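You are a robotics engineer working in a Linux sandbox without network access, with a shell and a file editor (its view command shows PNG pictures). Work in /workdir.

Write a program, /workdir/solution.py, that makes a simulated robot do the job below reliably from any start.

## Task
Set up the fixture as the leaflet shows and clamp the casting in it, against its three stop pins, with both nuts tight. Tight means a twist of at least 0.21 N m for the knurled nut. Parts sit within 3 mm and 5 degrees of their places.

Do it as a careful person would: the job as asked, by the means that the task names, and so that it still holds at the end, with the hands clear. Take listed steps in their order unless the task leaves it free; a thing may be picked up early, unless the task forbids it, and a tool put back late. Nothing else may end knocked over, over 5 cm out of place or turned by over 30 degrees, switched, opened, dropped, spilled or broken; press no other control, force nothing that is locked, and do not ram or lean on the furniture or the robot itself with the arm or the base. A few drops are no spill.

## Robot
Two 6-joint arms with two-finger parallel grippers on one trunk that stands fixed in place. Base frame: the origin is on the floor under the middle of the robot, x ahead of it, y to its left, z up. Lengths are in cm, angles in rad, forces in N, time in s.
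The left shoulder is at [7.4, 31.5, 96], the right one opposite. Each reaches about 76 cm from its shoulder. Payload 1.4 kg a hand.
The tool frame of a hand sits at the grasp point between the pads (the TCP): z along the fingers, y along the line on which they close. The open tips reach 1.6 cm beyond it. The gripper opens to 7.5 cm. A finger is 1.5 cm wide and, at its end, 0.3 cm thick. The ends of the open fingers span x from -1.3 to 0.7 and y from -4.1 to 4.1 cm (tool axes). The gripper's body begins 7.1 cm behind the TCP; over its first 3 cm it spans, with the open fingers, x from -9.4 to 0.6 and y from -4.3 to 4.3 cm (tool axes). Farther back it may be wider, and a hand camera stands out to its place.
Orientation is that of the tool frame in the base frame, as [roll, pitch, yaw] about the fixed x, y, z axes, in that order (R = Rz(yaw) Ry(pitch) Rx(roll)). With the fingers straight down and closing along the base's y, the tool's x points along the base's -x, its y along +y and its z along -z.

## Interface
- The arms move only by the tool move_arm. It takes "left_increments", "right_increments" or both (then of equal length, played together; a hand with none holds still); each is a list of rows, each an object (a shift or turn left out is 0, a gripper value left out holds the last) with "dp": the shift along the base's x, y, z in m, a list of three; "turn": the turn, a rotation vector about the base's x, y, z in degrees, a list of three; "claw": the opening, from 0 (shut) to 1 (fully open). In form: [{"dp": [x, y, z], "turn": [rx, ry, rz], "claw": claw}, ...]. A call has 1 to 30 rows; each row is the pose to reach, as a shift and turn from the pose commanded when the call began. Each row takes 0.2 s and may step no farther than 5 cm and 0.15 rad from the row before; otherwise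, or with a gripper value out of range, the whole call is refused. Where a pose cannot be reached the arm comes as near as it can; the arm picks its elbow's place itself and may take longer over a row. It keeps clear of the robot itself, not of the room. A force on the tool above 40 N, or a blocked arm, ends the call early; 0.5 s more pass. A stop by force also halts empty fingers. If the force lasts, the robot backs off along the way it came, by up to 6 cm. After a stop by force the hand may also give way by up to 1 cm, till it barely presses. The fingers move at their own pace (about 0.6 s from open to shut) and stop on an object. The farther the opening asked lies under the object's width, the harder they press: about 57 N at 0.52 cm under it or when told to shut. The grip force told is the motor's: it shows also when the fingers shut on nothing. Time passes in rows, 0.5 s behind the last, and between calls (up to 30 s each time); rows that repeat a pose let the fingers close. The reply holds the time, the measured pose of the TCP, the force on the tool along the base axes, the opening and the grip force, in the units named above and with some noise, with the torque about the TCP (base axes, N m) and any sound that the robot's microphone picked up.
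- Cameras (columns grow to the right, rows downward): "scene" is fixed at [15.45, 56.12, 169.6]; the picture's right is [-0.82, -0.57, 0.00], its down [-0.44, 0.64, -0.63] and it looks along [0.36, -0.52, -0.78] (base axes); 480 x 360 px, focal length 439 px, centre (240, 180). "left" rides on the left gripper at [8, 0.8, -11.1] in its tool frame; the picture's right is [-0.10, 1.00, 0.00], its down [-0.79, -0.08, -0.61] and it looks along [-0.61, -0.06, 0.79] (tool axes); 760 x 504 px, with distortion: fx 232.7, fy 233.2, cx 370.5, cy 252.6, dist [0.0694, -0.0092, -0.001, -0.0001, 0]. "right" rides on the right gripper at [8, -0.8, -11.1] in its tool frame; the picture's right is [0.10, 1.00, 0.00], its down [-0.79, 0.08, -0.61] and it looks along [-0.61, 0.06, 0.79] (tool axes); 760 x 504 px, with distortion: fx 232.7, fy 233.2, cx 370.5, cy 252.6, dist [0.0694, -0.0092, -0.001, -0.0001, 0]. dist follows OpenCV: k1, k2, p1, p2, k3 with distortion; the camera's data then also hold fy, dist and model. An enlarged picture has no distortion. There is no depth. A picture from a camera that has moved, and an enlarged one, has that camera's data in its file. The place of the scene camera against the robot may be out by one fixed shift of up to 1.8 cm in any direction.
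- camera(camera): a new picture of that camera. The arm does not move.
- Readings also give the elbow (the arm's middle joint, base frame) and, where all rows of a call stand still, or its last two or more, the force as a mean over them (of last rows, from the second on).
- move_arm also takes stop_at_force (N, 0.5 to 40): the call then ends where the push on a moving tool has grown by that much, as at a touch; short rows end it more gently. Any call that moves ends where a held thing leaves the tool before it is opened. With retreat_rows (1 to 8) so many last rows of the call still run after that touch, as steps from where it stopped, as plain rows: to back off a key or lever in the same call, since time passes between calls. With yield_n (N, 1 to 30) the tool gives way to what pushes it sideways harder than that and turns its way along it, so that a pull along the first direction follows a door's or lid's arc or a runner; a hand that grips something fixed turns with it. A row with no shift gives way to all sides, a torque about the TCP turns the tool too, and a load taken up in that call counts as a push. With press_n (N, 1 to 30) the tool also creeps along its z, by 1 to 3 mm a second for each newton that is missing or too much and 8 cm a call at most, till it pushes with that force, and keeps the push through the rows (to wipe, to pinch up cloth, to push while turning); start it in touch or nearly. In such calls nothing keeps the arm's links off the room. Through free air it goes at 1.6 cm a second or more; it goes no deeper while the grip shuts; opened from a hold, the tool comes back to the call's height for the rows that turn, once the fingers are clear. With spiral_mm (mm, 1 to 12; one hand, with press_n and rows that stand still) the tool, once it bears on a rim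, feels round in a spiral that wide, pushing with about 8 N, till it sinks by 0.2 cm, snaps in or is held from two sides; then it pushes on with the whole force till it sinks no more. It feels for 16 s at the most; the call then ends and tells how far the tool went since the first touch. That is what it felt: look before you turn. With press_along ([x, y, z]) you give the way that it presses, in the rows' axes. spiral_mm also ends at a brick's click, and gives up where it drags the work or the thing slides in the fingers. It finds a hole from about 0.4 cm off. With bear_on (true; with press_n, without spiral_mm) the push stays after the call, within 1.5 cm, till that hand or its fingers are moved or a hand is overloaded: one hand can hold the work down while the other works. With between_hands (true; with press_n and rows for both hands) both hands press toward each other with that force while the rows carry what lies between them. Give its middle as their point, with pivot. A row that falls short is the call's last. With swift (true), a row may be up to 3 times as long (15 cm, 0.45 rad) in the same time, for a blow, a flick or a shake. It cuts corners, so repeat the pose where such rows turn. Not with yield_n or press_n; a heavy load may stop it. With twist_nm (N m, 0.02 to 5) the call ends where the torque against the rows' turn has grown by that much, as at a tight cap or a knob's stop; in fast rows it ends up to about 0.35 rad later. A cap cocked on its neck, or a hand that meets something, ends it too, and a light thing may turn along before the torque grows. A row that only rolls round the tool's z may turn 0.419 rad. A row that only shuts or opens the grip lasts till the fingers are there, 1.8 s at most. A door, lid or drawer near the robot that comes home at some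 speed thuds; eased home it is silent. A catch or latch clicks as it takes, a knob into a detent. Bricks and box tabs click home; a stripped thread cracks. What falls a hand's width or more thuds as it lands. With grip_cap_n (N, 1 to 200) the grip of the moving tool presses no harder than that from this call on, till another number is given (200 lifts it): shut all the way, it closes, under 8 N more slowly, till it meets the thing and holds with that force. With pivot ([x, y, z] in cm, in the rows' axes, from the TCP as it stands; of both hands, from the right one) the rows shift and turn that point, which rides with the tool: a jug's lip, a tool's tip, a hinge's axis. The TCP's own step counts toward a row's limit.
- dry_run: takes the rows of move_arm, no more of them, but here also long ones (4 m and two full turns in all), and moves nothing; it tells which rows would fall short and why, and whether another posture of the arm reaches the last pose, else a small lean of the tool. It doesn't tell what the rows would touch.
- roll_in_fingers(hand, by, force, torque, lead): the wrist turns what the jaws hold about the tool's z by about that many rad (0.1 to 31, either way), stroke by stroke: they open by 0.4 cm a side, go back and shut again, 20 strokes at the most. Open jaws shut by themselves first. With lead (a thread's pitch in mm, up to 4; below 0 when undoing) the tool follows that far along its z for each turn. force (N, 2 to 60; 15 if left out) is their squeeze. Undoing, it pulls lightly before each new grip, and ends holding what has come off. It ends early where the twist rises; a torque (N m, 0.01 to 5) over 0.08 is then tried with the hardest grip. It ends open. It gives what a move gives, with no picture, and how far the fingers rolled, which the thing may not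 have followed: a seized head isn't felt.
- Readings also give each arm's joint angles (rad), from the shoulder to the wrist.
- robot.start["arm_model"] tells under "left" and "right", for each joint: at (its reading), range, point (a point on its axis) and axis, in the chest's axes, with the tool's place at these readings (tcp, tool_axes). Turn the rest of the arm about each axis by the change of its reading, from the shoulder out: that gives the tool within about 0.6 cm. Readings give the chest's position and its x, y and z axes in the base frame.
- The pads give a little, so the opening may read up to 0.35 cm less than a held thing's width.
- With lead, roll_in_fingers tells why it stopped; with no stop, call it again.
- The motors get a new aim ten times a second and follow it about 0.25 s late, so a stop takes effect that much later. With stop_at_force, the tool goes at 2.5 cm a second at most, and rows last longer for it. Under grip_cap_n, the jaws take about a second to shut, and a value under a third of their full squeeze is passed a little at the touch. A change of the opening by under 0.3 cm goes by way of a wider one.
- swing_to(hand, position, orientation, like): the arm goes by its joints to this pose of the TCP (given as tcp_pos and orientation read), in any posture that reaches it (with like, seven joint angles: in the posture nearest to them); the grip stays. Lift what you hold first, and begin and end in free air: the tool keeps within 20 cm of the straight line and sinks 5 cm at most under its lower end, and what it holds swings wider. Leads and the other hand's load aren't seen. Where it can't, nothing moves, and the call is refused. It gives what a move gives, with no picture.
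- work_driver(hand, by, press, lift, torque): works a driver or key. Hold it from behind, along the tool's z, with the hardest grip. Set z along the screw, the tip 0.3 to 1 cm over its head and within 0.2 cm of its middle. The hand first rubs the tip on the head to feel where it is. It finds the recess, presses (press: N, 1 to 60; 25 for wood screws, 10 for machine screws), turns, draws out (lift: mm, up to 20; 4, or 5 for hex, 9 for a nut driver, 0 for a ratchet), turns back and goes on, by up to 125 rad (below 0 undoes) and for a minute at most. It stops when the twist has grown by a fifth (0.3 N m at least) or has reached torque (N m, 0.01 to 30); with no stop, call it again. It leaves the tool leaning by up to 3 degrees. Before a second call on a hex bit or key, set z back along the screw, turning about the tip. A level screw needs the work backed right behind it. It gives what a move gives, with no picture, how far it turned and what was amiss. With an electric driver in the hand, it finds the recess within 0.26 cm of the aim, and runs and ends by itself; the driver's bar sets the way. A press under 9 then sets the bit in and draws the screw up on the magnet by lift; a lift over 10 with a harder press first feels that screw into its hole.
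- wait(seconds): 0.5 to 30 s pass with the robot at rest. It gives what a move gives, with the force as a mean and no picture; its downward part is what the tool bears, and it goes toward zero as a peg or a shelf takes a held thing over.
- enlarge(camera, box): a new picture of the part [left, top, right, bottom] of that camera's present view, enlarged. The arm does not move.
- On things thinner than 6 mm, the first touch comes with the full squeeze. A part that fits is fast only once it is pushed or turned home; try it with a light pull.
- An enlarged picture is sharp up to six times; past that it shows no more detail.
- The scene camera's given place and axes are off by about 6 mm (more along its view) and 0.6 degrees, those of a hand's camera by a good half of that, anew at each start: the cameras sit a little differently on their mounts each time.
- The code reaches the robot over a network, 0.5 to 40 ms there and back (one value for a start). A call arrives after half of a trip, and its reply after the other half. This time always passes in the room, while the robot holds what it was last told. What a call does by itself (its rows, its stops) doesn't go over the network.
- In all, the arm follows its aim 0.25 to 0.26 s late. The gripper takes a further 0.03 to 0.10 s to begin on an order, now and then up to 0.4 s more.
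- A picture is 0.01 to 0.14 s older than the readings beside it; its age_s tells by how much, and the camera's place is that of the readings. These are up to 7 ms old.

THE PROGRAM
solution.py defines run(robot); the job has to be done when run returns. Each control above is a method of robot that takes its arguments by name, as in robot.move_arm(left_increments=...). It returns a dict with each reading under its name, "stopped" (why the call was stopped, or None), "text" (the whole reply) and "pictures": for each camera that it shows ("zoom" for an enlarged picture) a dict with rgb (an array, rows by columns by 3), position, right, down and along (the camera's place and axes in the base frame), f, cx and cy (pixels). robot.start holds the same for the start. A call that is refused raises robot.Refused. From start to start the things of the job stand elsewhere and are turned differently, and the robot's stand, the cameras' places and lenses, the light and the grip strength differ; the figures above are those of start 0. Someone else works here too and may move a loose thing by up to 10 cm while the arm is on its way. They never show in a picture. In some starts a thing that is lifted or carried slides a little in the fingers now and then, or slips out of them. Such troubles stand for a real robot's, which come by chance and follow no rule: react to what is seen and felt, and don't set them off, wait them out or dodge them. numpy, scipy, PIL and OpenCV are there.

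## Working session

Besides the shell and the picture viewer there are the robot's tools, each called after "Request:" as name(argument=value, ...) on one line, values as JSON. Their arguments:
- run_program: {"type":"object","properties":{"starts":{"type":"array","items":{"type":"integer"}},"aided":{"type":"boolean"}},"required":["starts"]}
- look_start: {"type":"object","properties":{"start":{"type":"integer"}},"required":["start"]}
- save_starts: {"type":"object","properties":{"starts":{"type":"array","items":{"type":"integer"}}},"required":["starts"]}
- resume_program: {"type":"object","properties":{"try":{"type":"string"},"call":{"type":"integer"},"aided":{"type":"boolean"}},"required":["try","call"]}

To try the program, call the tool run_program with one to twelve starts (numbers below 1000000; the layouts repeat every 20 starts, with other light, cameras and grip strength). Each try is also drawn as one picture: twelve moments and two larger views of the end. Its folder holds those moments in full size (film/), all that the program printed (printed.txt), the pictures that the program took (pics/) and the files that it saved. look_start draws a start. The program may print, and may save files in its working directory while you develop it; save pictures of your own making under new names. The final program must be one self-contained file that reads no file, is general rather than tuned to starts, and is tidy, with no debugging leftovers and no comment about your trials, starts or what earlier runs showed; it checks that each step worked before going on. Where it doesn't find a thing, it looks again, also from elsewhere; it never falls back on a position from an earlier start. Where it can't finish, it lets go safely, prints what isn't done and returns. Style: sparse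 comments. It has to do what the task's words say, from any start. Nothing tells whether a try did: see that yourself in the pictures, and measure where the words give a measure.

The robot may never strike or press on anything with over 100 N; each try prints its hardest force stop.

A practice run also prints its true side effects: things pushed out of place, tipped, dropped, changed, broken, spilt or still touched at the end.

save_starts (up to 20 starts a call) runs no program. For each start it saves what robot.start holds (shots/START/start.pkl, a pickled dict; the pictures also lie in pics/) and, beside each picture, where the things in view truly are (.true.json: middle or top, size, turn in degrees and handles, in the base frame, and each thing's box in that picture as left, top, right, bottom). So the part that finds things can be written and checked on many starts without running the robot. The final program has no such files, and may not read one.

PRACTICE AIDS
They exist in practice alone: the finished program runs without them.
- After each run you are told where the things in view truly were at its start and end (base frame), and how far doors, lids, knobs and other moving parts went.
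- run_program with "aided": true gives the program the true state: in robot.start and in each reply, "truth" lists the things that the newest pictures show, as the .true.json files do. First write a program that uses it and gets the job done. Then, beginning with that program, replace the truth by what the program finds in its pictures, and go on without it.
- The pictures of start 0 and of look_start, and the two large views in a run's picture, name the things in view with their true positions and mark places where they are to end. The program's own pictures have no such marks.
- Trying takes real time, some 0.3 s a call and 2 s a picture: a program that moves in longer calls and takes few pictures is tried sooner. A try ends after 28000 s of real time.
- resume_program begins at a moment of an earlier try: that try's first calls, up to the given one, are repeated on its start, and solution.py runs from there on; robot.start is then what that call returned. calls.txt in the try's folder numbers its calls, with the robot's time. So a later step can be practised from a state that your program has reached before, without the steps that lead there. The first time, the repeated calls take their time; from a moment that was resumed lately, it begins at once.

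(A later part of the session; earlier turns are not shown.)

```bash
cd /workdir; cat src/a_base.py src/b_shapes.py src/c_vision.py
```

```text
"""Sets up the casting fixture as its leaflet shows and clamps the casting in it.

Lengths are in cm. The world frame is the fixture plate's: its origin lies in the middle of the
plate's face, z points up and x runs from the near stud to the far one.
"""
import functools
import itertools

import cv2
import numpy as np
from scipy.optimize import least_squares
from scipy.spatial import ConvexHull
from scipy.spatial.transform import Rotation

X, Y, Z = np.eye(3)


class Trouble(Exception):
    """A step did not work out."""


class Lost(Trouble):
    """The held thing has left the fingers."""


def vec(*values):
    return np.array(values, float)


def unit(v):
    return v / (np.linalg.norm(v, axis=-1, keepdims=True) + 1e-12)


def norm(v):
    return float(np.linalg.norm(v))


def rot(w):
    return cv2.Rodrigues(np.array(w, float))[0]


def rotvec(matrix):
    return Rotation.from_matrix(matrix).as_rotvec()


def frame(*axes):
    return Rotation.from_matrix(np.transpose(axes)).as_matrix()


def yawed(degrees):
    return rot(Z * np.radians(degrees))


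def wrap(degrees):
    return (degrees + 180.0) % 360.0 - 180.0


def bearing(v):
    return float(np.degrees(np.arctan2(v[1], v[0])))


class Pose:
    def __init__(self, p=(0, 0, 0), R=np.eye(3)):
        self.p, self.R = np.array(p, float), R

    def __call__(self, points):
        return np.asarray(points, float) @ self.R.T + self.p

    def __mul__(self, other):
        return Pose(self(other.p), self.R @ other.R)

    def inverse(self):
        return Pose(-self.p @ self.R, self.R.T)

    def moved(self, shift, turn=(0, 0, 0)):
        return Pose(self.p + shift, rot(turn) @ self.R)

    def to(self, other):
        """The shift and turn that lead from this pose to the other."""
        return np.r_[other.p - self.p, rotvec(other.R @ self.R.T)]

    def turned_about(self, point, turn):
        return Pose(point + rot(turn) @ (self.p - point), rot(turn) @ self.R)

    @property
    def yaw(self):
        return bearing(self.R[:, 0])

    @property
    def lean(self):
        return float(np.degrees(np.arccos(np.clip(self.R[2, 2], -1, 1))))
# ---------------------------------------------------------------- shapes

def circle(x, y, radius, count=40):
    angles = np.arange(count) * 2 * np.pi / count
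    return np.c_[x + radius * np.cos(angles), y + radius * np.sin(angles)]


def rounded(corners):
    """A polygon from (x, y, radius) corners."""
    points = []
    for before, corner, after in zip(np.roll(corners, 1, 0), np.array(corners), np.roll(corners, -1, 0)):
        a, b = unit(before[:2] - corner[:2]), unit(after[:2] - corner[:2])
        half = np.arccos(a @ b) / 2
        middle = corner[:2] + unit(a + b) * corner[2] / np.sin(half)
        first, last = (corner[:2] + v * corner[2] / np.tan(half) - middle for v in (a, b))
        points += [middle + corner[2] * unit(first + t * (last - first))
                   for t in np.linspace(0, 1, 7 if corner[2] else 1)]
    return np.array(points)


def rectangle(x0, x1, y0, y1, radius=0.0):
    return rounded([(x0, y0, radius), (x1, y0, radius), (x1, y1, radius), (x0, y1, radius)])


def trace(polygon, height, spacing):
    """Points at even steps round a polygon, with their tangents."""
    sides = np.roll(polygon, -1, 0) - polygon
    lengths = np.linalg.norm(sides, axis=1)
    ends = np.cumsum(lengths)
    count = max(int(ends[-1] / spacing), 14)
    at = (np.arange(count) + 0.5) * ends[-1] / count
    side = np.searchsorted(ends, at)
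    tangents = unit(sides[side])
    points = polygon[side] + tangents * (at - ends[side] + lengths[side])[:, None]
    return np.c_[points, np.full(count, height)], np.c_[tangents, np.zeros(count)]


def segment(a, b, spacing):
    count = max(int(norm(b - a) / spacing), 1)
    return a + (b - a) * ((np.arange(count) + 0.5) / count)[:, None], np.tile(unit(b - a), (count, 1))


def joined(curves):
    curves = list(curves) + [(np.zeros((0, 3)), np.zeros((0, 3)))]
    return np.vstack([c[0] for c in curves]), np.vstack([c[1] for c in curves])


class Region:
    """Signed distances to a polygon with holes."""

    def __init__(self, outline, holes=()):
        self.low = outline.min(0) - 1
        self.cell = max(np.ptp(outline, axis=0).max() / 500, 0.015)
        size = ((outline.max(0) + 1 - self.low) / self.cell).astype(int) + 1
        mask = np.zeros(size[::-1], np.uint8)
        for polygon, value in [(outline, 1)] + [(hole, 0) for hole in holes]:
            cv2.fillPoly(mask, [np.round((polygon - self.low) / self.cell * 16).astype(np.int32)], value, shift=4)
        outside, inside = (cv2.distanceTransform(m, cv2.DIST_L2, 5) for m in (1 - mask, mask))
        self.map = (outside - inside + mask) * self.cell

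    def distance(self, u, v):
        u, v = (u - self.low[0]) / self.cell, (v - self.low[1]) / self.cell
        i, j = np.clip(v, 0, self.map.shape[0] - 1), np.clip(u, 0, self.map.shape[1] - 1)
        return self.map[(i + 0.5).astype(int), (j + 0.5).astype(int)] + np.hypot(i - v, j - u) * self.cell


class Lathe:
    """A solid of revolution from its (radius, height) profile, which runs up the outside."""

    def __init__(self, profile, at=(0, 0)):
        self.profile, self.at = np.array(profile, float), vec(*at, 0)
        bore = self.profile.copy()
        bore[bore[:, 0] == 0, 0] = -1
        self.region = Region(bore)
        radius, low, high = self.profile[:, 0].max(), self.profile[:, 1].min(), self.profile[:, 1].max()
        self.bounds = self.at + vec(-radius, -radius, low), self.at + vec(radius, radius, high)

    def distance(self, points):
        points = points - self.at
        return self.region.distance(np.hypot(points[..., 0], points[..., 1]), points[..., 2])

    def edges(self, eye, spacing):
        curves, eye = [], eye - self.at
        for (r0, z0), (r1, z1) in zip(self.profile, np.roll(self.profile, -1, 0)):
            if r0 > 0:
                curves.append(trace(circle(0, 0, r0, 90), z0, spacing))
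            if r0 > 0 and z1 - z0 > 0.2:
                graze = (r0 + (r1 - r0) / (z1 - z0) * (eye[2] - z0)) / max(norm(eye[:2]), 1e-6)
                for side in (1, -1) if abs(graze) < 0.9 else ():
                    out = yawed(bearing(eye) + side * np.degrees(np.arccos(graze)))[:, 0]
                    curves.append(segment(r0 * out + z0 * Z, r1 * out + z1 * Z, spacing / 2))
        points, tangents = joined(curves)
        return points + self.at, tangents


class Prism:
    def __init__(self, outline, low, high, holes=(), marks=()):
        self.outline, self.low, self.high = np.array(outline, float), low, high
        self.drawn = [self.outline, *holes, *marks]
        self.region = Region(self.outline, holes)
        self.bounds = vec(*self.outline.min(0), low), vec(*self.outline.max(0), high)

    def distance(self, points):
        flat = self.region.distance(points[..., 0], points[..., 1])
        upright = np.maximum(self.low - points[..., 2], points[..., 2] - self.high)
        return np.where((flat > 0) & (upright > 0), np.hypot(flat, upright), np.maximum(flat, upright))

    def edges(self, eye, spacing):
        curves = [trace(polygon, self.high, spacing) for polygon in self.drawn]
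        curves.append(trace(self.outline, self.low, spacing * 1.5))
        sides = unit(np.roll(self.outline, -1, 0) - self.outline)
        for corner, a, b in zip(self.outline, sides, np.roll(sides, 1, 0)):
            if a @ b < 0.6:
                curves.append(segment(vec(*corner, self.low), vec(*corner, self.high), spacing))
        return joined(curves)


class Hull:
    def __init__(self, points):
        self.planes = np.unique(ConvexHull(points).equations.round(4), axis=0)
        self.points, self.bounds = points, (points.min(0), points.max(0))

    def distance(self, points):
        return (points @ self.planes[:, :3].T + self.planes[:, 3]).max(-1)


class Body:
    """Solids at a pose."""

    def __init__(self, solids, pose):
        self.solids, self.pose = solids, pose

    def distance(self, points):
        local = self.pose.inverse()(points)
        return np.min([solid.distance(local) for solid in self.solids], 0)

    def corners(self):
        return self.pose([c for solid in self.solids for c in itertools.product(*zip(*solid.bounds))])

    def wires(self):
        """Points on the body's edges and round its sides."""
        return self.pose(joined(solid.edges(eye, 0.5) for solid in self.solids for eye in (99 * X, 99 * Y))[0])

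    def hides(self, points, eye, margin):
        inverse = self.pose.inverse()
        points = inverse(points)
        rays = inverse(eye) - points
        hidden = np.zeros(len(points), bool)
        for solid in self.solids:
            with np.errstate(divide='ignore', invalid='ignore'):
                a, b = (solid.bounds[0] - 0.3 - points) / rays, (solid.bounds[1] + 0.3 - points) / rays
            near, far = np.minimum(a, b).max(1).clip(0), np.maximum(a, b).min(1).clip(None, 1)
            met = np.flatnonzero((near < far) & ~hidden)
            steps = near[met, None] + (far - near)[met, None] * np.linspace(0, 1, 22) ** 1.5
            hidden[met] = solid.distance(points[met, None] + rays[met, None] * steps[..., None]).min(1) < margin
        return hidden

    def edges(self, eye, spacing, others=(), margin=-0.03):
        """The edges that can be seen from the eye, in the body's own frame."""
        local = self.pose.inverse()(eye)
        points, tangents = joined(solid.edges(local, spacing) for solid in self.solids)
        for body in (self, *others):
            seen = ~body.hides(self.pose(points), eye, -0.025 if body is self else margin)
            points, tangents = points[seen], tangents[seen]
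        return points, tangents
# ---------------------------------------------------------------- pictures

class View:
    """A picture with the pose of its camera (x right, y down, z along)."""

    def __init__(self, picture, pose):
        self.pose = pose
        self.rgb = picture['rgb']
        self.f = vec(picture['f'], picture.get('fy', picture['f']))
        self.centre = vec(picture['cx'], picture['cy']) - 0.5
        self.dist = picture.get('dist')
        self.size = vec(*self.rgb.shape[1::-1])
        self.bright = np.percentile(self.rgb[::4, ::4], 90)
        self.tone = cv2.GaussianBlur(self.rgb.astype(np.float32) + 40, (0, 0), 0.7)

    def project(self, points, pose=None):
        pose = pose or self.pose
        local = (points - pose.p) @ pose.R
        xy = local[..., :2] / np.maximum(local[..., 2:], 0.05)
        if self.dist is not None:
            k1, k2, p1, p2 = self.dist[:4]
            x, y = xy[..., 0], xy[..., 1]
            r = np.minimum(x * x + y * y, 4.5)
            s = 1 + k1 * r + k2 * r * r
            xy = np.stack([x * s + 2 * p1 * x * y + p2 * (r + 2 * x * x),
                           y * s + 2 * p2 * x * y + p1 * (r + 2 * y * y)], -1)
        return xy * self.f + self.centre

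    def rays(self, pixels):
        xy = (np.asarray(pixels, float).reshape(-1, 2) - self.centre) / self.f
        if self.dist is not None:
            xy = cv2.undistortPointsIter(xy[:, None], np.eye(3), np.array(self.dist, float),
                                         None, None, (3, 20, 1e-9))[:, 0]
        return np.c_[xy, np.ones(len(xy))] @ self.pose.R.T

    def on_plane(self, pixels, height):
        rays = self.rays(pixels)
        return self.pose.p + rays * (height - self.pose.p[2]) / np.minimum(rays[:, 2:], -1e-3)

    def scale(self, point):
        """Pixels per cm at a point."""
        return self.f[0] / max((point - self.pose.p) @ self.pose.R[:, 2], 1.0)

    def shows(self, pixels):
        return ((pixels > 2) & (pixels < self.size - 3)).all(-1)

    def colour(self, points):
        pixels = self.project(points)
        pixels = pixels[self.shows(pixels)]
        return np.median(sample(self.rgb, pixels[None])[0], 0) if len(pixels) else None


def sample(image, pixels):
    return cv2.remap(image, pixels.astype(np.float32), None, cv2.INTER_LINEAR,
                     borderMode=cv2.BORDER_REPLICATE)


def edge_field(tone, blur, floor=0.012):
    """Edge directions as doubled angles, of length near 1 on an edge of any contrast."""
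    gx, gy = (cv2.Sobel(np.log(tone), cv2.CV_32F, a, b) / 8 for a, b in ((1, 0), (0, 1)))
    xx, yy, xy = (gx * gx).mean(2), (gy * gy).mean(2), (gx * gy).mean(2)
    field = np.dstack([xx - yy, 2 * xy]) / (xx + yy + floor ** 2)[..., None]
    return cv2.GaussianBlur(field, (0, 0), blur)


def doubled(normals):
    return np.stack([normals[..., 0] ** 2 - normals[..., 1] ** 2,
                     2 * normals[..., 0] * normals[..., 1]], -1)


def image_normals(view, points, tangents, camera=None):
    pixels = view.project(points, camera)
    along = unit(view.project(points + 0.01 * tangents, camera) - pixels)
    return pixels, along[..., ::-1] * vec(-1, 1)


def agreement(view, field, points, tangents, shifts, camera=None):
    """How well an enlarged picture's edges agree with a shape's, for each shift of the shape."""
    camera = camera or view.pose
    lens = camera.R @ np.array([[view.f[0], 0, 0], [0, view.f[1], 0], [*view.centre, 1]])
    u, v, depth = (np.float32(a)[:, None] + np.float32(b)
                   for a, b in zip((shifts @ lens).T, ((points - camera.p) @ lens).T))
    depth = np.maximum(depth, 0.1)
    normals = doubled(image_normals(view, points, tangents, camera)[1])
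    found = cv2.remap(field, u / depth, v / depth, cv2.INTER_NEAREST)
    return found.reshape(len(shifts), -1) @ np.float32(normals).ravel() / len(points)


def edge_offsets(view, pixels, normals, reach, rising):
    """How far along each normal the likeliest edge lies, and how strong it is."""
    steps = np.arange(-np.ceil(reach) - 1, np.ceil(reach) + 1.1, 0.5)
    line = pixels[:, None] + normals[:, None] * steps[:, None]
    side = normals[:, None, ::-1] * vec(-1, 1)
    profile = sum(sample(view.tone, line + k * side) for k in (-1.2, 0, 1.2)) / 3
    change = profile[:, 2:] - profile[:, :-2]
    slope = np.sqrt((change ** 2).mean(2)) * ~(rising[:, None] & (change.sum(2) < 0))
    before, here, after = slope[:, :-2], slope[:, 1:-1], slope[:, 2:]
    steps = steps[2:-2]
    contrast = here / profile[:, 2:-2].mean(2)
    merit = np.sqrt(contrast) * ((here >= before) & (here > after)) * np.exp(-0.7 * (steps / reach) ** 2)
    rows, best = np.arange(len(pixels)), merit.argmax(1)
    a, b, c = before[rows, best], here[rows, best], after[rows, best]
    offsets = steps[best] + np.clip(0.25 * (a - c) / np.minimum(a - 2 * b + c, -1e-9), -0.25, 0.25)
    return offsets, contrast[rows, best] * (merit[rows, best] > 0)


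class Fit:
    def __init__(self, values, spread, support, count):
        self.values, self.spread, self.support, self.count = values, spread, support, count


def fit_edges(view, model, sigma, reaches, start=None, painted=False):
    """Finds the values for which a model's edges lie on the picture's.

    model(values, frozen) gives the edge points, their tangents, the camera's pose and what it
    needs to give the same points again for values nearby. The values' prior is 0 +- sigma.
    Painted edges lie at height 0 and have their bright side to the right.
    """
    sigma = np.asarray(sigma, float)
    values = np.zeros(len(sigma)) if start is None else np.array(start, float)
    spread, support, count = np.diag(sigma ** 2), 0.0, 0
    for reach in reaches:
        points, tangents, camera, frozen = model(values, None)
        pixels, normals = image_normals(view, points, tangents, camera)
        keep = view.shows(pixels)
        if keep.sum() < 12:
            return Fit(values, np.diag(sigma ** 2), 0.0, 0)
        pixels, normals = pixels[keep], normals[keep]
        offsets, strength = edge_offsets(view, pixels, normals, reach, painted & (points[keep, 2] == 0))
        slopes = []
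        for step in np.diag(sigma * 1e-3):
            points, _, camera, _ = model(values + step, frozen)
            slopes.append(((view.project(points[keep], camera) - pixels) * normals).sum(1) * 1e3)
        slopes = np.array(slopes).T
        trust = np.clip((strength - 0.004) / 0.02, 0, 1)
        change, noise = np.zeros(len(sigma)), max(reach / 4, 0.5)
        for width in (4, 2, 1, 1):
            miss = offsets - slopes @ change
            weight = trust / (1 + (miss / (width * noise)) ** 2) ** 2 / (3 * noise) ** 2
            normal = slopes.T @ (slopes * weight[:, None]) + np.eye(len(sigma))
            change = np.linalg.solve(normal, slopes.T @ (weight * offsets) - values / sigma)
        values = values + change * sigma
        spread = np.linalg.inv(normal) * np.outer(sigma, sigma)
        agree = (np.abs(offsets - slopes @ change) < max(1.0, reach / 2.5)) & (strength > 0.009)
        support, count = float(agree.mean()), int(agree.sum())
    return Fit(values, spread, support, count)


def camera_pose(picture):
    return Pose(picture['position'], frame(picture['right'], picture['down'], picture['along']))


def reaches(first):
    """Search widths in pixels, from wide to narrow."""
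    first = float(np.clip(first, 3, 40))
    return [first, *np.geomspace(first, 1.5, 3 + int(np.log2(first / 1.5) * 1.3))]


def fit_body(view, body, pivot, axes, sigma, others, reach):
    """Fits a body's pose: a shift along the given axes and a turn about them, through the pivot."""
    start = body.pose
    spacing = float(np.clip(4 / view.scale(pivot), 0.08, 0.4))

    def posed(values):
        return start.turned_about(pivot, axes @ values[3:]).moved(axes @ values[:3])

    def model(values, frozen):
        pose = posed(values)
        frozen = frozen or Body(body.solids, pose).edges(view.pose.p, spacing, others, 0.08)
        return pose(frozen[0]), frozen[1] @ pose.R.T, view.pose, frozen

    fit = fit_edges(view, model, sigma, reaches(reach * view.scale(pivot)))
    fit.pose = posed(fit.values)
    return fit


def likely_poses(view, solids, middle, half, turns, step, others=()):
    """Scored poses of a shape within a square round a point, the best first."""
    field = edge_field(view.tone, max(0.55 * step * view.scale(middle), 0.7))
    tiles = int(np.ceil(half / (25 * step)))
    steps = np.arange(-half / tiles, half / tiles + step / 2, step)
    grid = np.stack(np.meshgrid(steps, steps, [0]), -1).reshape(-1, 3)
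    found = []
    for tile in itertools.product(*[np.linspace(-half, half, 2 * tiles + 1)[1::2]] * 2, [0]):
        if not view.shows(view.project(middle + tile + grid[::7])).any():
            continue
        for turn in turns:
            pose = Pose(middle + tile, turn)
            points, tangents = Body(solids, pose).edges(view.pose.p, 3 * step, others)
            if len(points) < 10:
                continue
            some = np.linspace(0, len(points) - 1, min(len(points), 90)).astype(int)
            scores = agreement(view, field, pose(points[some]), tangents[some] @ turn.T, grid)
            square = scores.reshape(len(steps), -1)
            peaks = np.flatnonzero((square == cv2.dilate(square, np.ones((7, 7)))) & (square > 0.12))
            found += [(float(scores[k]), pose.moved(grid[k])) for k in peaks]
    return sorted(found, key=lambda entry: -entry[0])
```

```bash
cd /workdir; cat src/d_parts.py src/e_arm.py
```

```text
# ---------------------------------------------------------------- the fixture and its parts

BENCH = -2.0
HOLES = {'rest pad': [(3.9, 3.5), (0.0, -6.0), (-3.9, 3.5)],
         'stop pin': [(5.785, -5.5), (5.785, 7.2), (-2.0, -9.28)],
         'heel post': [(9.8, 3.5), (-9.8, 3.5)]}
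PAINT = {'rest pad': (230, 190, 60), 'stop pin': (235, 235, 235), 'heel post': (200, 50, 50)}
RING = (0.935, 1.26)
LABEL = rectangle(-10.8, -9.2, -8.0, -1.0)
STUDS = [(7.0, 3.5), (-7.0, 3.5)]
STUD_TOP = 6.35
SPIGOT = 1.4
PLATE = Body([Prism(rectangle(-11.93, 11.93, -12.44, 12.44), BENCH, 0, marks=[
    LABEL[::-1], *(circle(x, y, radius)[::way] for holes in HOLES.values() for x, y in holes
                   for radius, way in zip(RING, (1, -1)))])], Pose())
STUD = [Lathe([(0, 0), (0.39, 0), (0.39, STUD_TOP - 0.15), (0.245, STUD_TOP), (0, STUD_TOP)])]
BOLT = [Lathe([(0, 0), (0.7, 0), (0.7, 0.8), (0, 0.8)])]
BOLTS = list(itertools.product((-10.4, 10.4), (-10.9, 10.9)))


def rectified(view, middle, steps):
    return sample(view.rgb, view.project(middle + np.stack(np.meshgrid(steps, steps, [0]), -1)[:, :, 0]))


def spot_rings(view, plate):
    """The painted rings found near where the plate's pose puts them, and their pixels."""
    radii = np.hypot(*np.meshgrid(*[np.arange(-9, 10) / 6] * 2))
    pattern = np.exp(-((radii - np.mean(RING)) / 0.25) ** 2).astype(np.float32)
    rings, pixels = [], []
    for ring in np.c_[np.vstack(list(HOLES.values())), np.zeros(8)]:
        flat = rectified(view, plate(ring), np.arange(-20, 21) / 6).max(2).astype(np.float32)
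        _, score, _, peak = cv2.minMaxLoc(cv2.matchTemplate(flat, pattern, cv2.TM_CCOEFF_NORMED))
        if score > 0.55:
            rings.append(ring)
            pixels.append(view.project(plate(ring) + vec(peak[0] - 11, peak[1] - 11, 0) / 6))
    return np.array(rings), np.array(pixels)


def spot_plate(view, middle, half, yaws):
    """The plate's likeliest pose near a point, from the picture rectified to the plate's height."""
    def detail(image):
        image = image.astype(np.float32)
        return cv2.GaussianBlur(image, (0, 0), 1.3) - cv2.GaussianBlur(image, (0, 0), 4)

    steps = np.arange(-half - 18, half + 18, 1 / 3)
    flat = detail(rectified(view, middle, steps))
    paint = [(PLATE.solids[0].outline, (50, 50, 50)), (LABEL, (220, 220, 220))]
    for name, holes in HOLES.items():
        paint += [(circle(x, y, r), c) for x, y in holes for r, c in ((RING[1], PAINT[name]), (RING[0], (50, 50, 50)))]
    best = []
    for yaw in yaws:
        drawing = np.full((432, 432, 3), 120, np.uint8)
        for polygon, colour in paint:
            cv2.fillPoly(drawing, [np.int32((polygon @ yawed(yaw)[:2, :2].T + 18) * 12 + 2)], colour)
        pattern = detail(cv2.resize(drawing, (108, 108), interpolation=cv2.INTER_AREA))
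        _, score, _, (i, j) = cv2.minMaxLoc(cv2.matchTemplate(flat, pattern, cv2.TM_CCOEFF_NORMED))
        best.append((score, yaw, i, j))
    score, yaw, i, j = max(best)
    return score, Pose(middle + vec(steps[i] + 18, steps[j] + 18, 0), yawed(yaw))


class Kind:
    """A kind of part. Its origin lies in the face that it rests on, at the place it is held by."""

    def __init__(self, name, solids, tint, spots, width, grip, rests, turns=(0,), weight=0.0, balance=(0, 0, 0)):
        self.name, self.solids, self.tint, self.spots = name, solids, tint, np.array(spots, float)
        self.width, self.grip, self.rests, self.turns = width, grip, rests, turns
        self.weight, self.balance = weight, vec(*balance)
        self.round = len(turns) == 1
        corners = Body(solids, Pose()).corners()
        self.low, self.high = corners[:, 2].min(), corners[:, 2].max()
        self.size = np.ptp(corners, axis=0).max()
        self.frame = 0.6 * self.size + (5 if tint == 'black' else 0)

    def shows_in(self, view, pose):
        """Whether the picture has this kind's colour where the pose puts it."""
        colour = view.colour(pose(self.spots))
        if colour is None:
            return False
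        red, green, blue = colour + 8.0
        tints = {'red': np.log(red / green) / 0.64, 'blue': np.log(blue / red) / 0.44,
                 'yellow': np.log(min(red, green) / blue) / 0.37}
        if self.tint in tints:
            return tints[self.tint] > 0.5
        return max(tints.values()) < 1 and (self.tint == 'grey' or colour.mean() < 0.6 * view.bright)


def peg(*profile):
    return [Lathe([(0, -SPIGOT), (0.36, -SPIGOT), (0.485, 0.15 - SPIGOT), (0.485, 0), *profile])]


def ring_of(radius, height):
    return np.c_[circle(0, 0, radius, 12), np.full(12, height)]


def slot(x):
    return rounded([(x - 0.7, 4.7, 0.69), (x + 0.7, 4.7, 0.69), (x + 0.7, 10.32, 0.3), (x - 0.7, 10.32, 0.3)])


BOSS = vec(0, -4.92, 0)
PAD = Kind('rest pad', peg((0.9, 0), (0.9, 1.38), (0, 1.38)),
           'yellow', ring_of(0.4, 0.8), 1.8, 0.45, [0.0])
PIN = Kind('stop pin', peg((0.7, 0), (0.7, 3.54), (0.37, 4.0), (0, 4.0)),
           'grey', ring_of(0.4, 2.0), 1.4, 1.9, [0.0])
POST = Kind('heel post', peg((0.9, 0), (0.9, 2.97), (0.3, 2.97), (0.3, 3.46), (0.18, 3.6), (0, 3.6)),
            'red', ring_of(0.4, 1.5), 1.8, 1.3, [0.0])
WASHER = Kind('washer', [Lathe([(0.46, 0), (1.15, 0), (1.15, 0.58), (0.48, 0.58)])],
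              'grey', ring_of(0.8, 0.6), 2.3, 0.05, [-0.2, BENCH + 0.8])
NUT = Kind('knurled nut', [Lathe([(0.44, 0), (1.0, 0), (1.0, 0.65), (1.48, 0.65), (1.48, 1.78), (0.46, 1.78)])],
           'black', ring_of(0.9, 1.8), 3.0, 0.65, [BENCH])
STRAP = Kind('strap', [Prism([(3.85, -1.1), (3.85, 1.1), (-2.25, 1.1), (-3.85, 0.6), (-3.85, -0.6), (-2.25, -1.1)],
                             0, 1.2, [circle(0, 0, 0.5), circle(2.85, 0, 0.42)])],
             'blue', ring_of(0.8, 1.2), 2.2, 0.35, [-0.4], range(-24, 25, 8))
CASTING = Kind('casting', [
    Prism(rounded([(-5, -8.5, 1.4), (5, -8.5, 1.4), (5, 8.5, 1.3), (1.77, 8.5, 0.7), (0.72, 6.6, 0),
                   (-5, 6.01, 0.4)]) - BOSS[:2], 0, 1.58, [slot(2.01), slot(-2.01)]),
    Lathe([(0.9, 1.58), (2.25, 1.58), (1.96, 4.6), (0.95, 4.6)])],
    'grey', ring_of(3.0, 1.6), 4.3, 2.4, [BENCH], range(-20, 21, 5), 6.7, (0.15, 3.6, 1.1))


class Thing(Body):
    def __init__(self, kind, pose):
        super().__init__(kind.solids, pose)
        self.kind = kind

    @property
    def middle(self):
        return self.corners().mean(0)

    def overlaps(self, other, view):
        """Whether two finds fill the same space or the same spot of a picture."""
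        return (min(a.distance(b.pose(b.kind.spots)).min() for a, b in ((self, other), (other, self))) < 0.15
                or norm(view.project(self.middle) - view.project(other.middle)) < 0.6 * view.scale(self.middle))


# ---------------------------------------------------------------- the hand

OPENING = 7.5
PINCH = vec(0.2, 0, 1.6)
DOWN = np.diag([-1.0, 1.0, -1.0])
FINGER = [(1.6, -0.55, 0.5, 0.28), (-1.18, -3.1, 0.55, 0.75), (-3.8, -5.9, 0.55, 1.83), (-6.5, -9.4, 0.6, 3.0)]
FINGER_EDGES = [((0.452, 0, 1.603), (-0.8, -0.039, 1.327), 8), ((-0.8, -0.039, 1.327), (-3.44, 0.087, -1.67), 22),
                ((0.452, 0, 1.603), (0.52, 0.265, 1.618), 4), ((0.52, 0.265, 1.618), (0.538, 0.744, -1.176), 18),
                ((0.538, 0.744, -1.176), (0.554, 1.827, -3.82), 22)]


def box(low, high):
    return Hull(np.array(list(itertools.product(*zip(low, high))), float))


@functools.lru_cache
def hand_solids(opening):
    fingers = [Hull(np.array([(x, side * (opening / 2 + y), z) for z, back, front, thick in FINGER[k:k + 2]
                              for x in (back, front) for y in (0, thick)]))
               for side in (1, -1) for k in range(3)]
    return fingers + [box((-9.4, -4.5, -18), (0.6, 4.5, -6.5))]


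def finger_edges(opening):
    return joined((mirror * (np.linspace(a, b, count + 6)[3:-3] + Y * opening / 2),
                   np.tile(mirror * unit(np.subtract(b, a)), (count, 1)))
                  for mirror in (vec(1, 1, 1), vec(1, -1, 1)) for a, b, count in FINGER_EDGES)


def attitude(heading, tilt):
    """The tool's axes with the fingers pointing down and, by the tilt, toward the heading."""
    return yawed(heading) @ rot(-Y * np.radians(tilt)) @ DOWN


def pinching(point, heading, tilt):
    return Pose(point, attitude(heading, tilt)) * Pose(-PINCH)
# ---------------------------------------------------------------- the arms

JOINTS = [0, 1, 3, 4, 5, 6]
STIFFNESS = vec(80, 80, 80, 20, 10, 10) * 100
FRICTION = np.radians([0.28, 0.8, 0.45, 0.42, 0.38, 0.32])
SCATTER = np.radians([0.08, 0.16, 0.35, 0.26, 0.11, 0.07])
BACKLASH = np.radians([0.155, 0, 0, 0, 0, 0])
ELBOW_BENT = 0.72  # a straighter arm sways in a way that the readings do not show


class Chain:
    """An arm's six joints, from the robot's own model."""

    def __init__(self, model, chest):
        self.home = np.array(model['at'])[JOINTS]
        self.low, self.high = np.array(model['range'])[JOINTS].T + vec(0.07, -0.07)[:, None]
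        self.low[2] = ELBOW_BENT
        self.points = chest(np.array(model['point'])[JOINTS])
        self.axes = unit(np.array(model['axis'])[JOINTS]) @ chest.R.T
        self.tool = chest * Pose(model['tcp'], frame(*model['tool_axes']))

    def forward(self, angles):
        """The tool's pose and its Jacobian."""
        link, axes, points = Pose(), np.zeros((6, 3)), np.zeros((6, 3))
        for k, turn in enumerate(self.axes * (angles - self.home)[:, None]):
            axes[k], points[k] = link.R @ self.axes[k], link(self.points[k])
            matrix = rot(turn)
            link = link * Pose(self.points[k] - matrix @ self.points[k], matrix)
        pose = link * self.tool
        return pose, np.vstack([np.cross(axes, pose.p - points).T, axes.T])

    def solve(self, goal, angles):
        """The joint angles nearest to a pose, and what they miss it by. The place counts most."""
        weights = vec(1, 1, 1, 6, 6, 6)
        for _ in range(40):
            pose, jacobian = self.forward(angles)
            miss, jacobian = pose.to(goal) * weights, jacobian * weights[:, None]
            free = np.ones(6)
            for _ in range(2):
                used = jacobian * free
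                step = np.linalg.solve(used.T @ used + 0.3 * np.eye(6), used.T @ miss)
                free *= ~((angles <= self.low) & (step < 0) | (angles >= self.high) & (step > 0))
                if free.all():
                    break
            if np.abs(step).max() < 2e-5:
                break
            angles = np.clip(angles + step / max(1, np.abs(step).max() / 0.3), self.low, self.high)
        return angles, norm(miss)


class Friction:
    """How far each joint's aim has to lead it before it moves: a middle and a half width."""

    def __init__(self):
        self.state = np.c_[np.zeros(6), FRICTION]
        self.spread = np.diag([0.3, 0.3]) ** 2 * FRICTION[:, None, None] ** 2

    def lead(self, way):
        return self.state[:, 0] + way * self.state[:, 1]

    def learn(self, way, lead, travel):
        drift = np.diag([0.03 ** 2 + 0.15 ** 2 * travel, 0.02 ** 2 + 0.08 ** 2 * travel])
        self.spread += drift * FRICTION[:, None, None] ** 2
        for k in np.flatnonzero(way):
            row = vec(1, way[k])
            gain = self.spread[k] @ row / (row @ self.spread[k] @ row + (1.2 * SCATTER[k]) ** 2)
            self.state[k] += gain * np.clip(lead[k] - row @ self.state[k], -3 * SCATTER[k], 3 * SCATTER[k])
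            self.spread[k] -= np.outer(gain, row @ self.spread[k])
        self.state[:, 1] = np.clip(self.state[:, 1], 0.5 * FRICTION, 2.5 * FRICTION)


class Arm:
    """Moves an arm in the plate's frame. Pictures of the plate correct what the motors read."""

    def __init__(self, robot, side, base):
        start = robot.start
        self.robot, self.side, self.base = robot, side, base
        self.sign = 1 if side == 'left' else -1
        self.chain = Chain(start['arm_model'][side], Pose(start['chest position'], frame(*start['chest axes'])))
        self.reading = start
        self.motors = self.read_motors()
        self.aim, self.lag, self.adrift = self.motors.copy(), np.zeros(6), True
        self.friction = Friction()
        self.opening = OPENING
        self.lens = start['pictures'][side]
        self.mount = self.read_pose().inverse() * camera_pose(self.lens)
        self.casing = [box(vec(7.6, 0.8 * self.sign - 1.4, -13.6), vec(10.5, 0.8 * self.sign + 1.4, -10.7)),
                       box(vec(0, 0.8 * self.sign - 0.7, -16), vec(9.5, 0.8 * self.sign + 0.7, -12))]
        # Errors: six joint offsets, six sags, then the shift and turn of the base.
        self.errors = np.zeros(12)
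        self.spread = np.diag(np.r_[np.radians([0.5, 0.7, 0.7, 2, 2, 2, 0.01, 0.8, 0.8, 1.5, 1.5, 1.5]),
                                    1.5, 1.5, 1.5, np.radians([0.3, 0.3, 2])] ** 2)
        self.held, self.in_hand, self.load = None, None, 0.0

    def read(self, name):
        return np.array(self.reading[f'{self.side}_{name}'], float)

    def read_pose(self):
        return Pose(self.read('tcp_pos'), Rotation.from_euler('xyz', self.read('orientation')).as_matrix())

    def read_motors(self):
        """The joint angles, refined by the tool's place, which is told with more digits."""
        angles = self.read('joint angles')[JOINTS]
        pose, jacobian = self.chain.forward(angles)
        slopes = jacobian[:3]
        return angles + slopes.T @ np.linalg.solve(slopes @ slopes.T + 400 * np.eye(3), self.read('tcp_pos') - pose.p)

    def error_terms(self, angles):
        return np.c_[np.eye(6), np.diag(self.chain.forward(angles)[1][2] / vec(50, 50, 50, 20, 20, 20))]

    @property
    def angles(self):
        return self.motors + self.lag + self.error_terms(self.motors) @ self.errors

    @property
    def pose(self):
        return self.base * self.chain.forward(self.angles)[0]

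    def jacobian(self, point, angles=None):
        """How the joints shift and turn a point of the tool's frame."""
        pose, jacobian = self.chain.forward(self.angles if angles is None else angles)
        shift, turn = self.base.R @ jacobian[:3], self.base.R @ jacobian[3:]
        return np.vstack([shift + np.cross(turn.T, self.base.R @ pose.R @ point).T, turn])

    def hand(self, pose=None, opening=None):
        opening = float(self.read('gripper_width')) if opening is None else opening
        return Body(hand_solids(round(opening, 1)) + self.casing, pose or self.pose)

    def solve(self, goal, start=None):
        return self.chain.solve(self.base.inverse() * goal, self.angles if start is None else start)

    def facing(self, point):
        """The heading from the shoulder to a point."""
        return bearing(point - self.base(self.chain.points[0]))

    # -- pictures

    def look(self, point=None, half_width=None):
        """A picture, enlarged round a point if one is given."""
        camera = self.pose * self.mount
        if point is None:
            return View(self.robot.camera(camera=self.side)['pictures'][self.side], camera)
        whole = View(self.lens, camera)
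        half = np.clip(half_width * whole.scale(point), whole.size[0] / 12, 300) * whole.size / whole.size[0]
        middle = np.clip(whole.project(point), half, whole.size - half)
        picture = self.robot.enlarge(camera=self.side, box=[round(v) for v in (*middle - half, *middle + half)])
        return View(picture['pictures']['zoom'], camera)

    def doubt(self, camera):
        """How the errors move the camera, and the spread of its pose."""
        lever = np.cross(np.eye(3), camera.p - self.base.p).T
        slopes = np.c_[self.jacobian(self.mount.p) @ self.error_terms(self.motors),
                       np.block([[np.eye(3), lever], [np.zeros((3, 3)), np.eye(3)]])]
        return slopes, slopes @ self.spread @ slopes.T + np.diag([0.005] * 3 + [0.0003] * 3) ** 2

    def correct(self, camera, change, remaining):
        """Takes in a measured change to the camera's pose, with the spread that remains."""
        slopes, spread = self.doubt(camera)
        gain = self.spread @ slopes.T @ np.linalg.inv(spread)
        self.spread -= gain @ (spread - remaining) @ gain.T
        update = gain @ change
        self.errors += update[:12]
        self.base = self.base.moved(update[12:15], update[15:])

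    def unsettle(self, degrees):
        self.spread[:6, :6] += np.diag(np.radians(degrees * vec(0.4, 0.4, 0.4, 1, 1, 1)) ** 2)

    # -- motion

    def take_reading(self, reading):
        self.reading = reading
        moved = self.read_motors() - self.motors
        self.motors = self.motors + moved
        self.lag = np.clip(self.lag - moved, -BACKLASH, BACKLASH)
        self.unsettle(0.03 + 0.6 * np.sqrt(norm(moved)) * min(1, 10 * norm(moved)))

    def anchor(self):
        """Commands the present pose outright, so that later increments start from a known pose."""
        aim = self.motors + self.friction.lead(0) + self.bearing_lead(self.angles, None)
        pose = self.chain.forward(aim)[0]
        try:
            self.take_reading(self.robot.swing_to(hand=self.side, position=list(pose.p), like=list(np.insert(aim, 2, 0)),
                                                  orientation=list(Rotation.from_matrix(pose.R).as_euler('xyz'))))
            self.aim, self.adrift = aim, False
        except self.robot.Refused:
            pass

    def send(self, aims, opening=None, **options):
        aims = self.spaced(aims)
        if opening is not None:
            self.opening, aims = opening, [self.aim] + aims
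        for first in range(0, len(aims), 30):
            start, rows = self.chain.forward(self.aim)[0], []
            for self.aim in aims[first:first + 30]:
                change = start.to(self.chain.forward(self.aim)[0])
                rows.append({'dp': list(change[:3] / 100), 'turn': list(np.degrees(change[3:])),
                             'claw': float(np.clip(self.opening / OPENING, 0, 1))})
            self.take_reading(self.robot.move_arm(**{f'{self.side}_increments': rows}, **options))
            if self.reading['stopped']:
                self.aim, self.adrift = self.motors + self.friction.lead(0), True
            if self.held and self.read('gripper_width') < self.held.kind.width - 0.9:
                raise Lost(f'the {self.held.kind.name} has slipped out of the fingers')
            if self.reading['stopped']:
                return False
        return True

    def bearing_lead(self, angles, push):
        """The lead that carries the load and makes a push: a point of the tool's frame and its wrench."""
        torque = np.zeros(6)
        if self.load:
            torque += self.jacobian(self.in_hand(self.held.kind.balance), angles)[2] * self.load
        if push:
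            torque += self.jacobian(push[0], angles).T @ np.pad(push[1], (0, 6 - len(push[1])))
        return torque / STIFFNESS

    def drive(self, path, touching=False, push=None, opening=None, **options):
        """Leads the joints along a path of angles, with friction and backlash taken up ahead."""
        before, start, lag, way, aims = self.angles, self.motors, self.lag, np.zeros(6), []
        offset = self.error_terms(self.motors) @ self.errors
        for angles in path:
            way = np.clip(way + (angles - before) / (0.6 * SCATTER), -1, 1)
            lag = np.where(np.abs(way) == 1, -way * BACKLASH, lag)
            offset = self.error_terms(angles - offset) @ self.errors
            before, bearing_lead = angles, self.bearing_lead(angles, push)
            aims.append(angles - offset - lag + self.friction.lead(way) + bearing_lead)
        if not self.send(aims + aims[-1:], opening, **options):
            return False
        if not touching and not push:
            slid = (np.abs(way) == 1) & ((np.abs(self.motors - start) > 0.5 * SCATTER) | (np.abs(path[-1] - self.angles) > SCATTER))
            self.friction.learn(way * slid, self.aim - self.motors - bearing_lead, norm(self.motors - start))
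        return True

    def relax(self, opening=None):
        """Takes all push off the tool where it stands."""
        self.drive([self.angles], touching=True, opening=opening)

    def wiggle(self, push, degrees):
        """Rocks the wrist round in a small circle while pushing."""
        middle = self.motors + self.friction.lead(vec(0, 1, 0, 0, 0, 0)) + self.bearing_lead(self.angles, push)
        size = self.friction.state[:, 1] + np.radians(degrees) * vec(0, 0, 0, 1, 1.6, 0)
        self.send([middle + size * vec(0, 0, 0, np.cos(angle), np.sin(angle), 0)
                   for angle in np.arange(7) * np.pi / 3] + [middle])

    def spaced(self, aims):
        result = [self.aim]
        for aim in aims:
            change = self.chain.forward(result[-1])[0].to(self.chain.forward(aim)[0])
            result += list(np.linspace(result[-1], aim, 2 + int(max(norm(change[:3]) / 4, norm(change[3:]) / 0.145)))[1:])
        return result[1:]

    def line(self, goal, step=1.5, start=None):
        """Joint angles along a straight line."""
        path = [self.angles if start is None else start]
        first = self.base * self.chain.forward(path[0])[0]
        change = first.to(goal)
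        count = 1 + int(max(norm(change[:3]) / step, norm(change[3:]) / 0.1))
        for share in np.arange(1, count + 1) / count:
            path.append(self.solve(first.moved(share * change[:3], share * change[3:]), path[-1])[0])
        return path[1:]

    def go(self, goal, step=1.5, **options):
        return self.drive(self.line(goal, step), **options)

    def route(self, goal, height):
        """Joint angles that lead up to a height, across and down to a goal."""
        here = self.pose
        up = self.line(here.moved(Z * max(height - here.p[2], 0)), 2.5)
        over = self.solve(goal.moved(Z * max(height - goal.p[2], 0)), up[-1])[0]
        across = np.linspace(up[-1], over, 2 + int(max(np.abs(over - up[-1]) * vec(16, 16, 12, 10, 10, 10))))
        return up + list(across[1:]) + self.line(goal, 2.0, over)

    def travel(self, goal, height, opening=None):
        for _ in range(3):
            if self.adrift:
                if self.pose.p[2] < height:
                    self.go(self.pose.moved((height - self.pose.p[2]) * Z), touching=True)
                self.anchor()
            if self.drive(self.route(goal, height), opening=opening):
                return
        raise Trouble(f'the {self.side} arm is blocked')

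    def follow(self, poses, **options):
        path = [self.angles]
        for pose in poses:
            path.append(self.solve(pose, path[-1])[0])
        return self.drive(path[1:], **options)

    def twist(self, point):
        """The torque that the tool feels about the upright through a point, in N m."""
        lever = (self.pose.p - point) / 100
        return float(self.read('torque')[2] + np.cross(lever, self.base.R @ self.read('wrist_force'))[2])

    def miss(self, goal, point):
        here = self.pose
        return np.r_[goal(point) - here(point), here.to(goal)[3:]]

    def nudge(self, goal, point, tolerance):
        """One fine step toward a pose, by the joints that make it most surely.

        The tolerance holds for the shift of a point of the tool's frame and for the turn.
        """
        miss, jacobian = self.miss(goal, point) / tolerance, self.jacobian(point) / tolerance[:, None]
        leverage = np.linalg.norm(jacobian, axis=0)
        options = []
        for free in itertools.product((0, 1), repeat=6):
            used = jacobian * free
            step = np.linalg.solve(used.T @ used + np.diag((0.1 * leverage) ** 2), used.T @ miss)
            doubt = np.hypot(0.6 * SCATTER + 0.3 * BACKLASH, 0.1 * step) * free
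            options.append((norm(used @ step - miss) ** 2 + norm(leverage * doubt) ** 2, free, step))
        _, free, step = min(options)
        return any(free) and self.drive([self.angles + step])

    def settle(self, goal, point, tolerance):
        for slack in np.geomspace(1, 2, 14):
            miss = self.miss(goal, point) / tolerance / slack
            if norm(miss[:2]) < 1.2 and np.abs(miss[2:]).max() < 1.5 or not self.nudge(goal, point, tolerance):
                break

    def grip(self, opening, **options):
        self.send([self.aim], opening, **options)
        return float(self.read('gripper_width'))
```

```bash
cd /workdir; cat src/f_sight.py
```

```text
# ---------------------------------------------------------------- what is where

WORKPLACE = vec(48, 0, 76)
VIEWPOINTS = [(42, 27, 96), (44, 14, 94), (40, 38, 94), (49, 22, 93), (35, 20, 96)]


class Cell:
    """The two arms and all that is known about the bench."""

    def __init__(self, robot):
        self.robot = robot
        self.left, self.right = (Arm(robot, side, Pose(-WORKPLACE)) for side in ('left', 'right'))
        self.studs = [Body(STUD, Pose((x, y, 0))) for x, y in STUDS]
        self.bolts = [Body(BOLT, Pose((x, y, 0))) for x, y in BOLTS]
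        self.loose, self.placed = [], []

    def bodies(self, *but):
        return [body for body in self.studs + self.bolts + self.placed + self.loose if not any(body is b for b in but)]

    def screens(self, arm, *but):
        """All that can hide something from a hand's camera."""
        if arm.held:
            arm.held.pose = arm.pose * arm.in_hand
        hand = arm.hand()
        hand.solids = hand.solids[:6]
        return [hand] + self.bodies(*but) + [held for held in [arm.held] if held and held not in but]

    def calibrate(self, arm, view):
        """Finds from the fingers' outlines how the camera sits on the hand."""
        points, tangents = finger_edges(float(arm.read('gripper_width')))
        shifts = np.mgrid[-1:1:0.06, -1:1:0.06, -1.8:1.81:0.15].reshape(3, -1).T
        scores = agreement(view, edge_field(view.tone, 2.5), points, tangents, -shifts @ arm.mount.R.T, arm.mount)

        def model(values, _):
            return points, tangents, arm.mount * Pose(values[:3], rot(values[3:])), None

        fit = fit_edges(view, model, [0.3, 0.3, 0.6] + [0.004] * 3, reaches(7), np.r_[shifts[scores.argmax()], 0, 0, 0])
        if fit.support > 0.6:
            arm.mount = model(fit.values, None)[2]
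        view.pose = arm.pose * arm.mount
        return fit.support > 0.6

    def register(self, arm, view, search=False):
        """Corrects the arm's and the view's pose by what the view shows of the plate."""
        camera, screens = arm.pose * arm.mount, self.screens(arm)
        root = np.linalg.cholesky(arm.doubt(camera)[1])
        near = np.clip(view.on_plane(view.size / 2, 0)[0], -12, 12)
        spacing = float(np.clip(6 / view.scale(near), 0.15, 0.4))

        def model(values, frozen):
            pose = camera.moved(*np.split(root @ values, 2))
            if not frozen:
                points, tangents = PLATE.edges(pose.p, spacing, screens, 0.15)
                curves = [(points[points[:, 2] == 0], tangents[points[:, 2] == 0])]
                for stud in self.studs:
                    points, tangents = stud.edges(pose.p, spacing, [s for s in screens if s is not stud], 0.1)
                    curves.append((stud.pose(points[points[:, 2] > 0.1]), tangents[points[:, 2] > 0.1]))
                frozen = joined(curves)
            return *frozen, pose, frozen

        start = np.zeros(6)
        blur = norm(np.c_[np.eye(3), np.cross(np.eye(3), near - camera.p).T] @ root)
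        if search or blur > 0.35:
            view.pose = camera
            rings, pixels = spot_rings(view, spot_plate(view, vec(0, 0, 0), 6, range(-9, 10, 3))[1] if search else Pose())
            if len(rings) > 2:
                start, blur = least_squares(
                    lambda v: np.r_[(view.project(rings, camera.moved(*np.split(root @ v, 2))) - pixels).ravel()
                                    / (0.1 * view.scale(near)), 0.3 * v], start, loss='soft_l1').x, 0.12
        fit = fit_edges(view, model, np.ones(6), reaches((0.15 + 2 * blur) * view.scale(near)), start, painted=True)
        good = fit.support > 0.55 and fit.count > 40
        if good:
            arm.correct(camera, root @ fit.values, root @ fit.spread @ root.T)
        view.pose = arm.pose * arm.mount
        return good

    def locate(self, arm, view):
        """Registers a view, allowing for more error if need be."""
        for slack in (0, 0.6, 1.5):
            arm.unsettle(slack)
            if self.register(arm, view):
                return True
        return False

    def take_viewpoint(self, arm, number):
        point = arm.base(vec(1, arm.sign, 1) * VIEWPOINTS[number % len(VIEWPOINTS)])
        arm.travel(pinching(point, arm.facing(point), 15), point[2] - 3)

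    def view_plate(self, arm, search=False):
        """Looks down on the plate."""
        point = vec(0, 0, 16)
        arm.travel(pinching(point, arm.facing(point) / 2, 25), 15)
        view = arm.look(vec(-2, 0, 0), 26)
        return view if self.register(arm, view, search) or self.register(arm, view, True) else None

    def find_plate(self, arm):
        calibrated, guess = False, arm.base
        for number in range(len(VIEWPOINTS)):
            arm.base = guess
            self.take_viewpoint(arm, number)
            calibrated = calibrated or self.calibrate(arm, arm.look(arm.pose(0.5 * Z), 6.5))
            score, plate = spot_plate(arm.look(), vec(0, 0, 0), 12, range(-180, 180, 5))
            arm.base = plate.inverse() * arm.base
            if score > 0.25 and calibrated and self.view_plate(arm, search=True):
                return
        raise Trouble(f'the {arm.side} hand does not find the plate')

    def fit_thing(self, arm, view, thing, shift, lift, lean, reach, *but):
        turn = 1e-4 if thing.kind.round else 0.08
        pivot = thing.pose(Z * thing.kind.grip)
        fit = fit_body(view, thing, pivot, np.eye(3), [shift, shift, lift, lean, lean, turn],
                       self.screens(arm, thing, *but) + [box_under(thing.pose.p[2] - 0.2)], reach)
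        if not thing.kind.shows_in(view, fit.pose):
            fit.support = 0.0
        return fit

    def scan(self, arm, view, kinds, middle, half):
        """The things of these kinds that a view shows within a square."""
        found, step = [], float(np.clip(2 / view.scale(middle), 0.08, 0.2))
        for kind in kinds:
            for rest in kind.rests:
                poses = likely_poses(view, kind.solids, vec(*middle[:2], rest), half,
                                     [yawed(turn) for turn in kind.turns], step * max(1, kind.size / 4) ** 0.5,
                                     [box_under(rest - 0.1)])
                tried = []
                for score, pose in poses[:40]:
                    if len(tried) > 5 or any(norm(pose.p - p) < 1 for p in tried) or not kind.shows_in(view, pose):
                        continue
                    tried.append(pose.p)
                    fit = self.fit_thing(arm, view, Thing(kind, pose), 0.3, 0.1, 0.01, 0.25)
                    found.append((fit.support + score, fit.support, Thing(kind, fit.pose)))
        things = []
        for merit, support, thing in sorted(found, key=lambda entry: -entry[0]):
            if merit > 0.95 and not any(thing.overlaps(other, view) for other in things):
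                thing.merit, thing.support = merit, support
                things.append(thing)
        return things

    def survey(self, arm, kinds, number=0):
        """Notes the loose things on an arm's side of the plate."""
        self.take_viewpoint(arm, number)
        self.register(arm, arm.look(vec(0, 0, 0), 20))
        middle = vec(-2, 30 * arm.sign, -1)
        self.loose = [thing for thing in self.loose if thing.kind not in kinds]
        self.loose += self.scan(arm, arm.look(middle, 21), kinds, middle, 17)

    def find_again(self, arm, thing, within):
        """Measures a loose thing from close by. Tells whether it is still there."""
        kind = thing.kind
        view = arm.look(thing.middle, kind.frame + within + 1.8)
        poses = [thing.pose]
        if within > 0.5:
            poses = [pose for _, pose in likely_poses(view, kind.solids, thing.pose.p, within, [thing.pose.R], 0.08,
                                                      [box_under(thing.pose.p[2] - 0.1)])[:3]]
        fits = [self.fit_thing(arm, view, Thing(kind, pose), 0.5, 0.4, 0.025, 0.25, thing) for pose in poses]
        best = max(fits, key=lambda fit: fit.support, default=None)
        if best is None or best.support < 0.5:
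            return False
        thing.pose = best.pose
        return True

    def fit_held(self, arm, view, search=False):
        """Measures how the held thing sits in the fingers. A search also finds it after a slide."""
        thing, tool = arm.held, arm.pose
        thing.pose = tool * arm.in_hand
        screens, pinch = self.screens(arm, thing), tool(PINCH)
        sag = 0.06 if thing.kind.weight else 0.015

        def fitted(pose, loose):
            return fit_body(view, Body(thing.solids, pose), pinch, tool.R,
                            [0.1 * loose, 0.07, 0.1 * loose, sag, 0.03 * loose, sag], screens, 0.1 + 0.08 * loose)

        best = fitted(thing.pose, 1)
        if search and best.support < 0.85 or best.support < 0.45:
            field = edge_field(view.tone, max(0.05 * view.scale(pinch), 0.7))
            shifts = np.mgrid[-1.2:1.21:0.08, 0:1, -1.2:1.21:0.08].reshape(3, -1).T @ tool.R.T
            guesses = []
            for turn in np.radians(range(-24, 25, 6)):
                pose = thing.pose.turned_about(pinch, tool.R[:, 1] * turn)
                points, tangents = Body(thing.solids, pose).edges(view.pose.p, thing.kind.size / 25, screens[:1])
                scores = agreement(view, field, pose(points), tangents @ pose.R.T, shifts)
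                guesses.append((scores.max(), pose.moved(shifts[scores.argmax()])))
            for _, pose in sorted(guesses, key=lambda guess: -guess[0])[:2]:
                fit = fitted(pose, 3)
                fit.support -= 0.08
                best = max(best, fit, key=lambda fit: fit.support)
        if best.support > 0.45:
            thing.pose, arm.in_hand = best.pose, tool.inverse() * best.pose
        return best.support > 0.45


def box_under(height):
    return Body([box((-90, -90, height - 5), (90, 90, height))], Pose())
```

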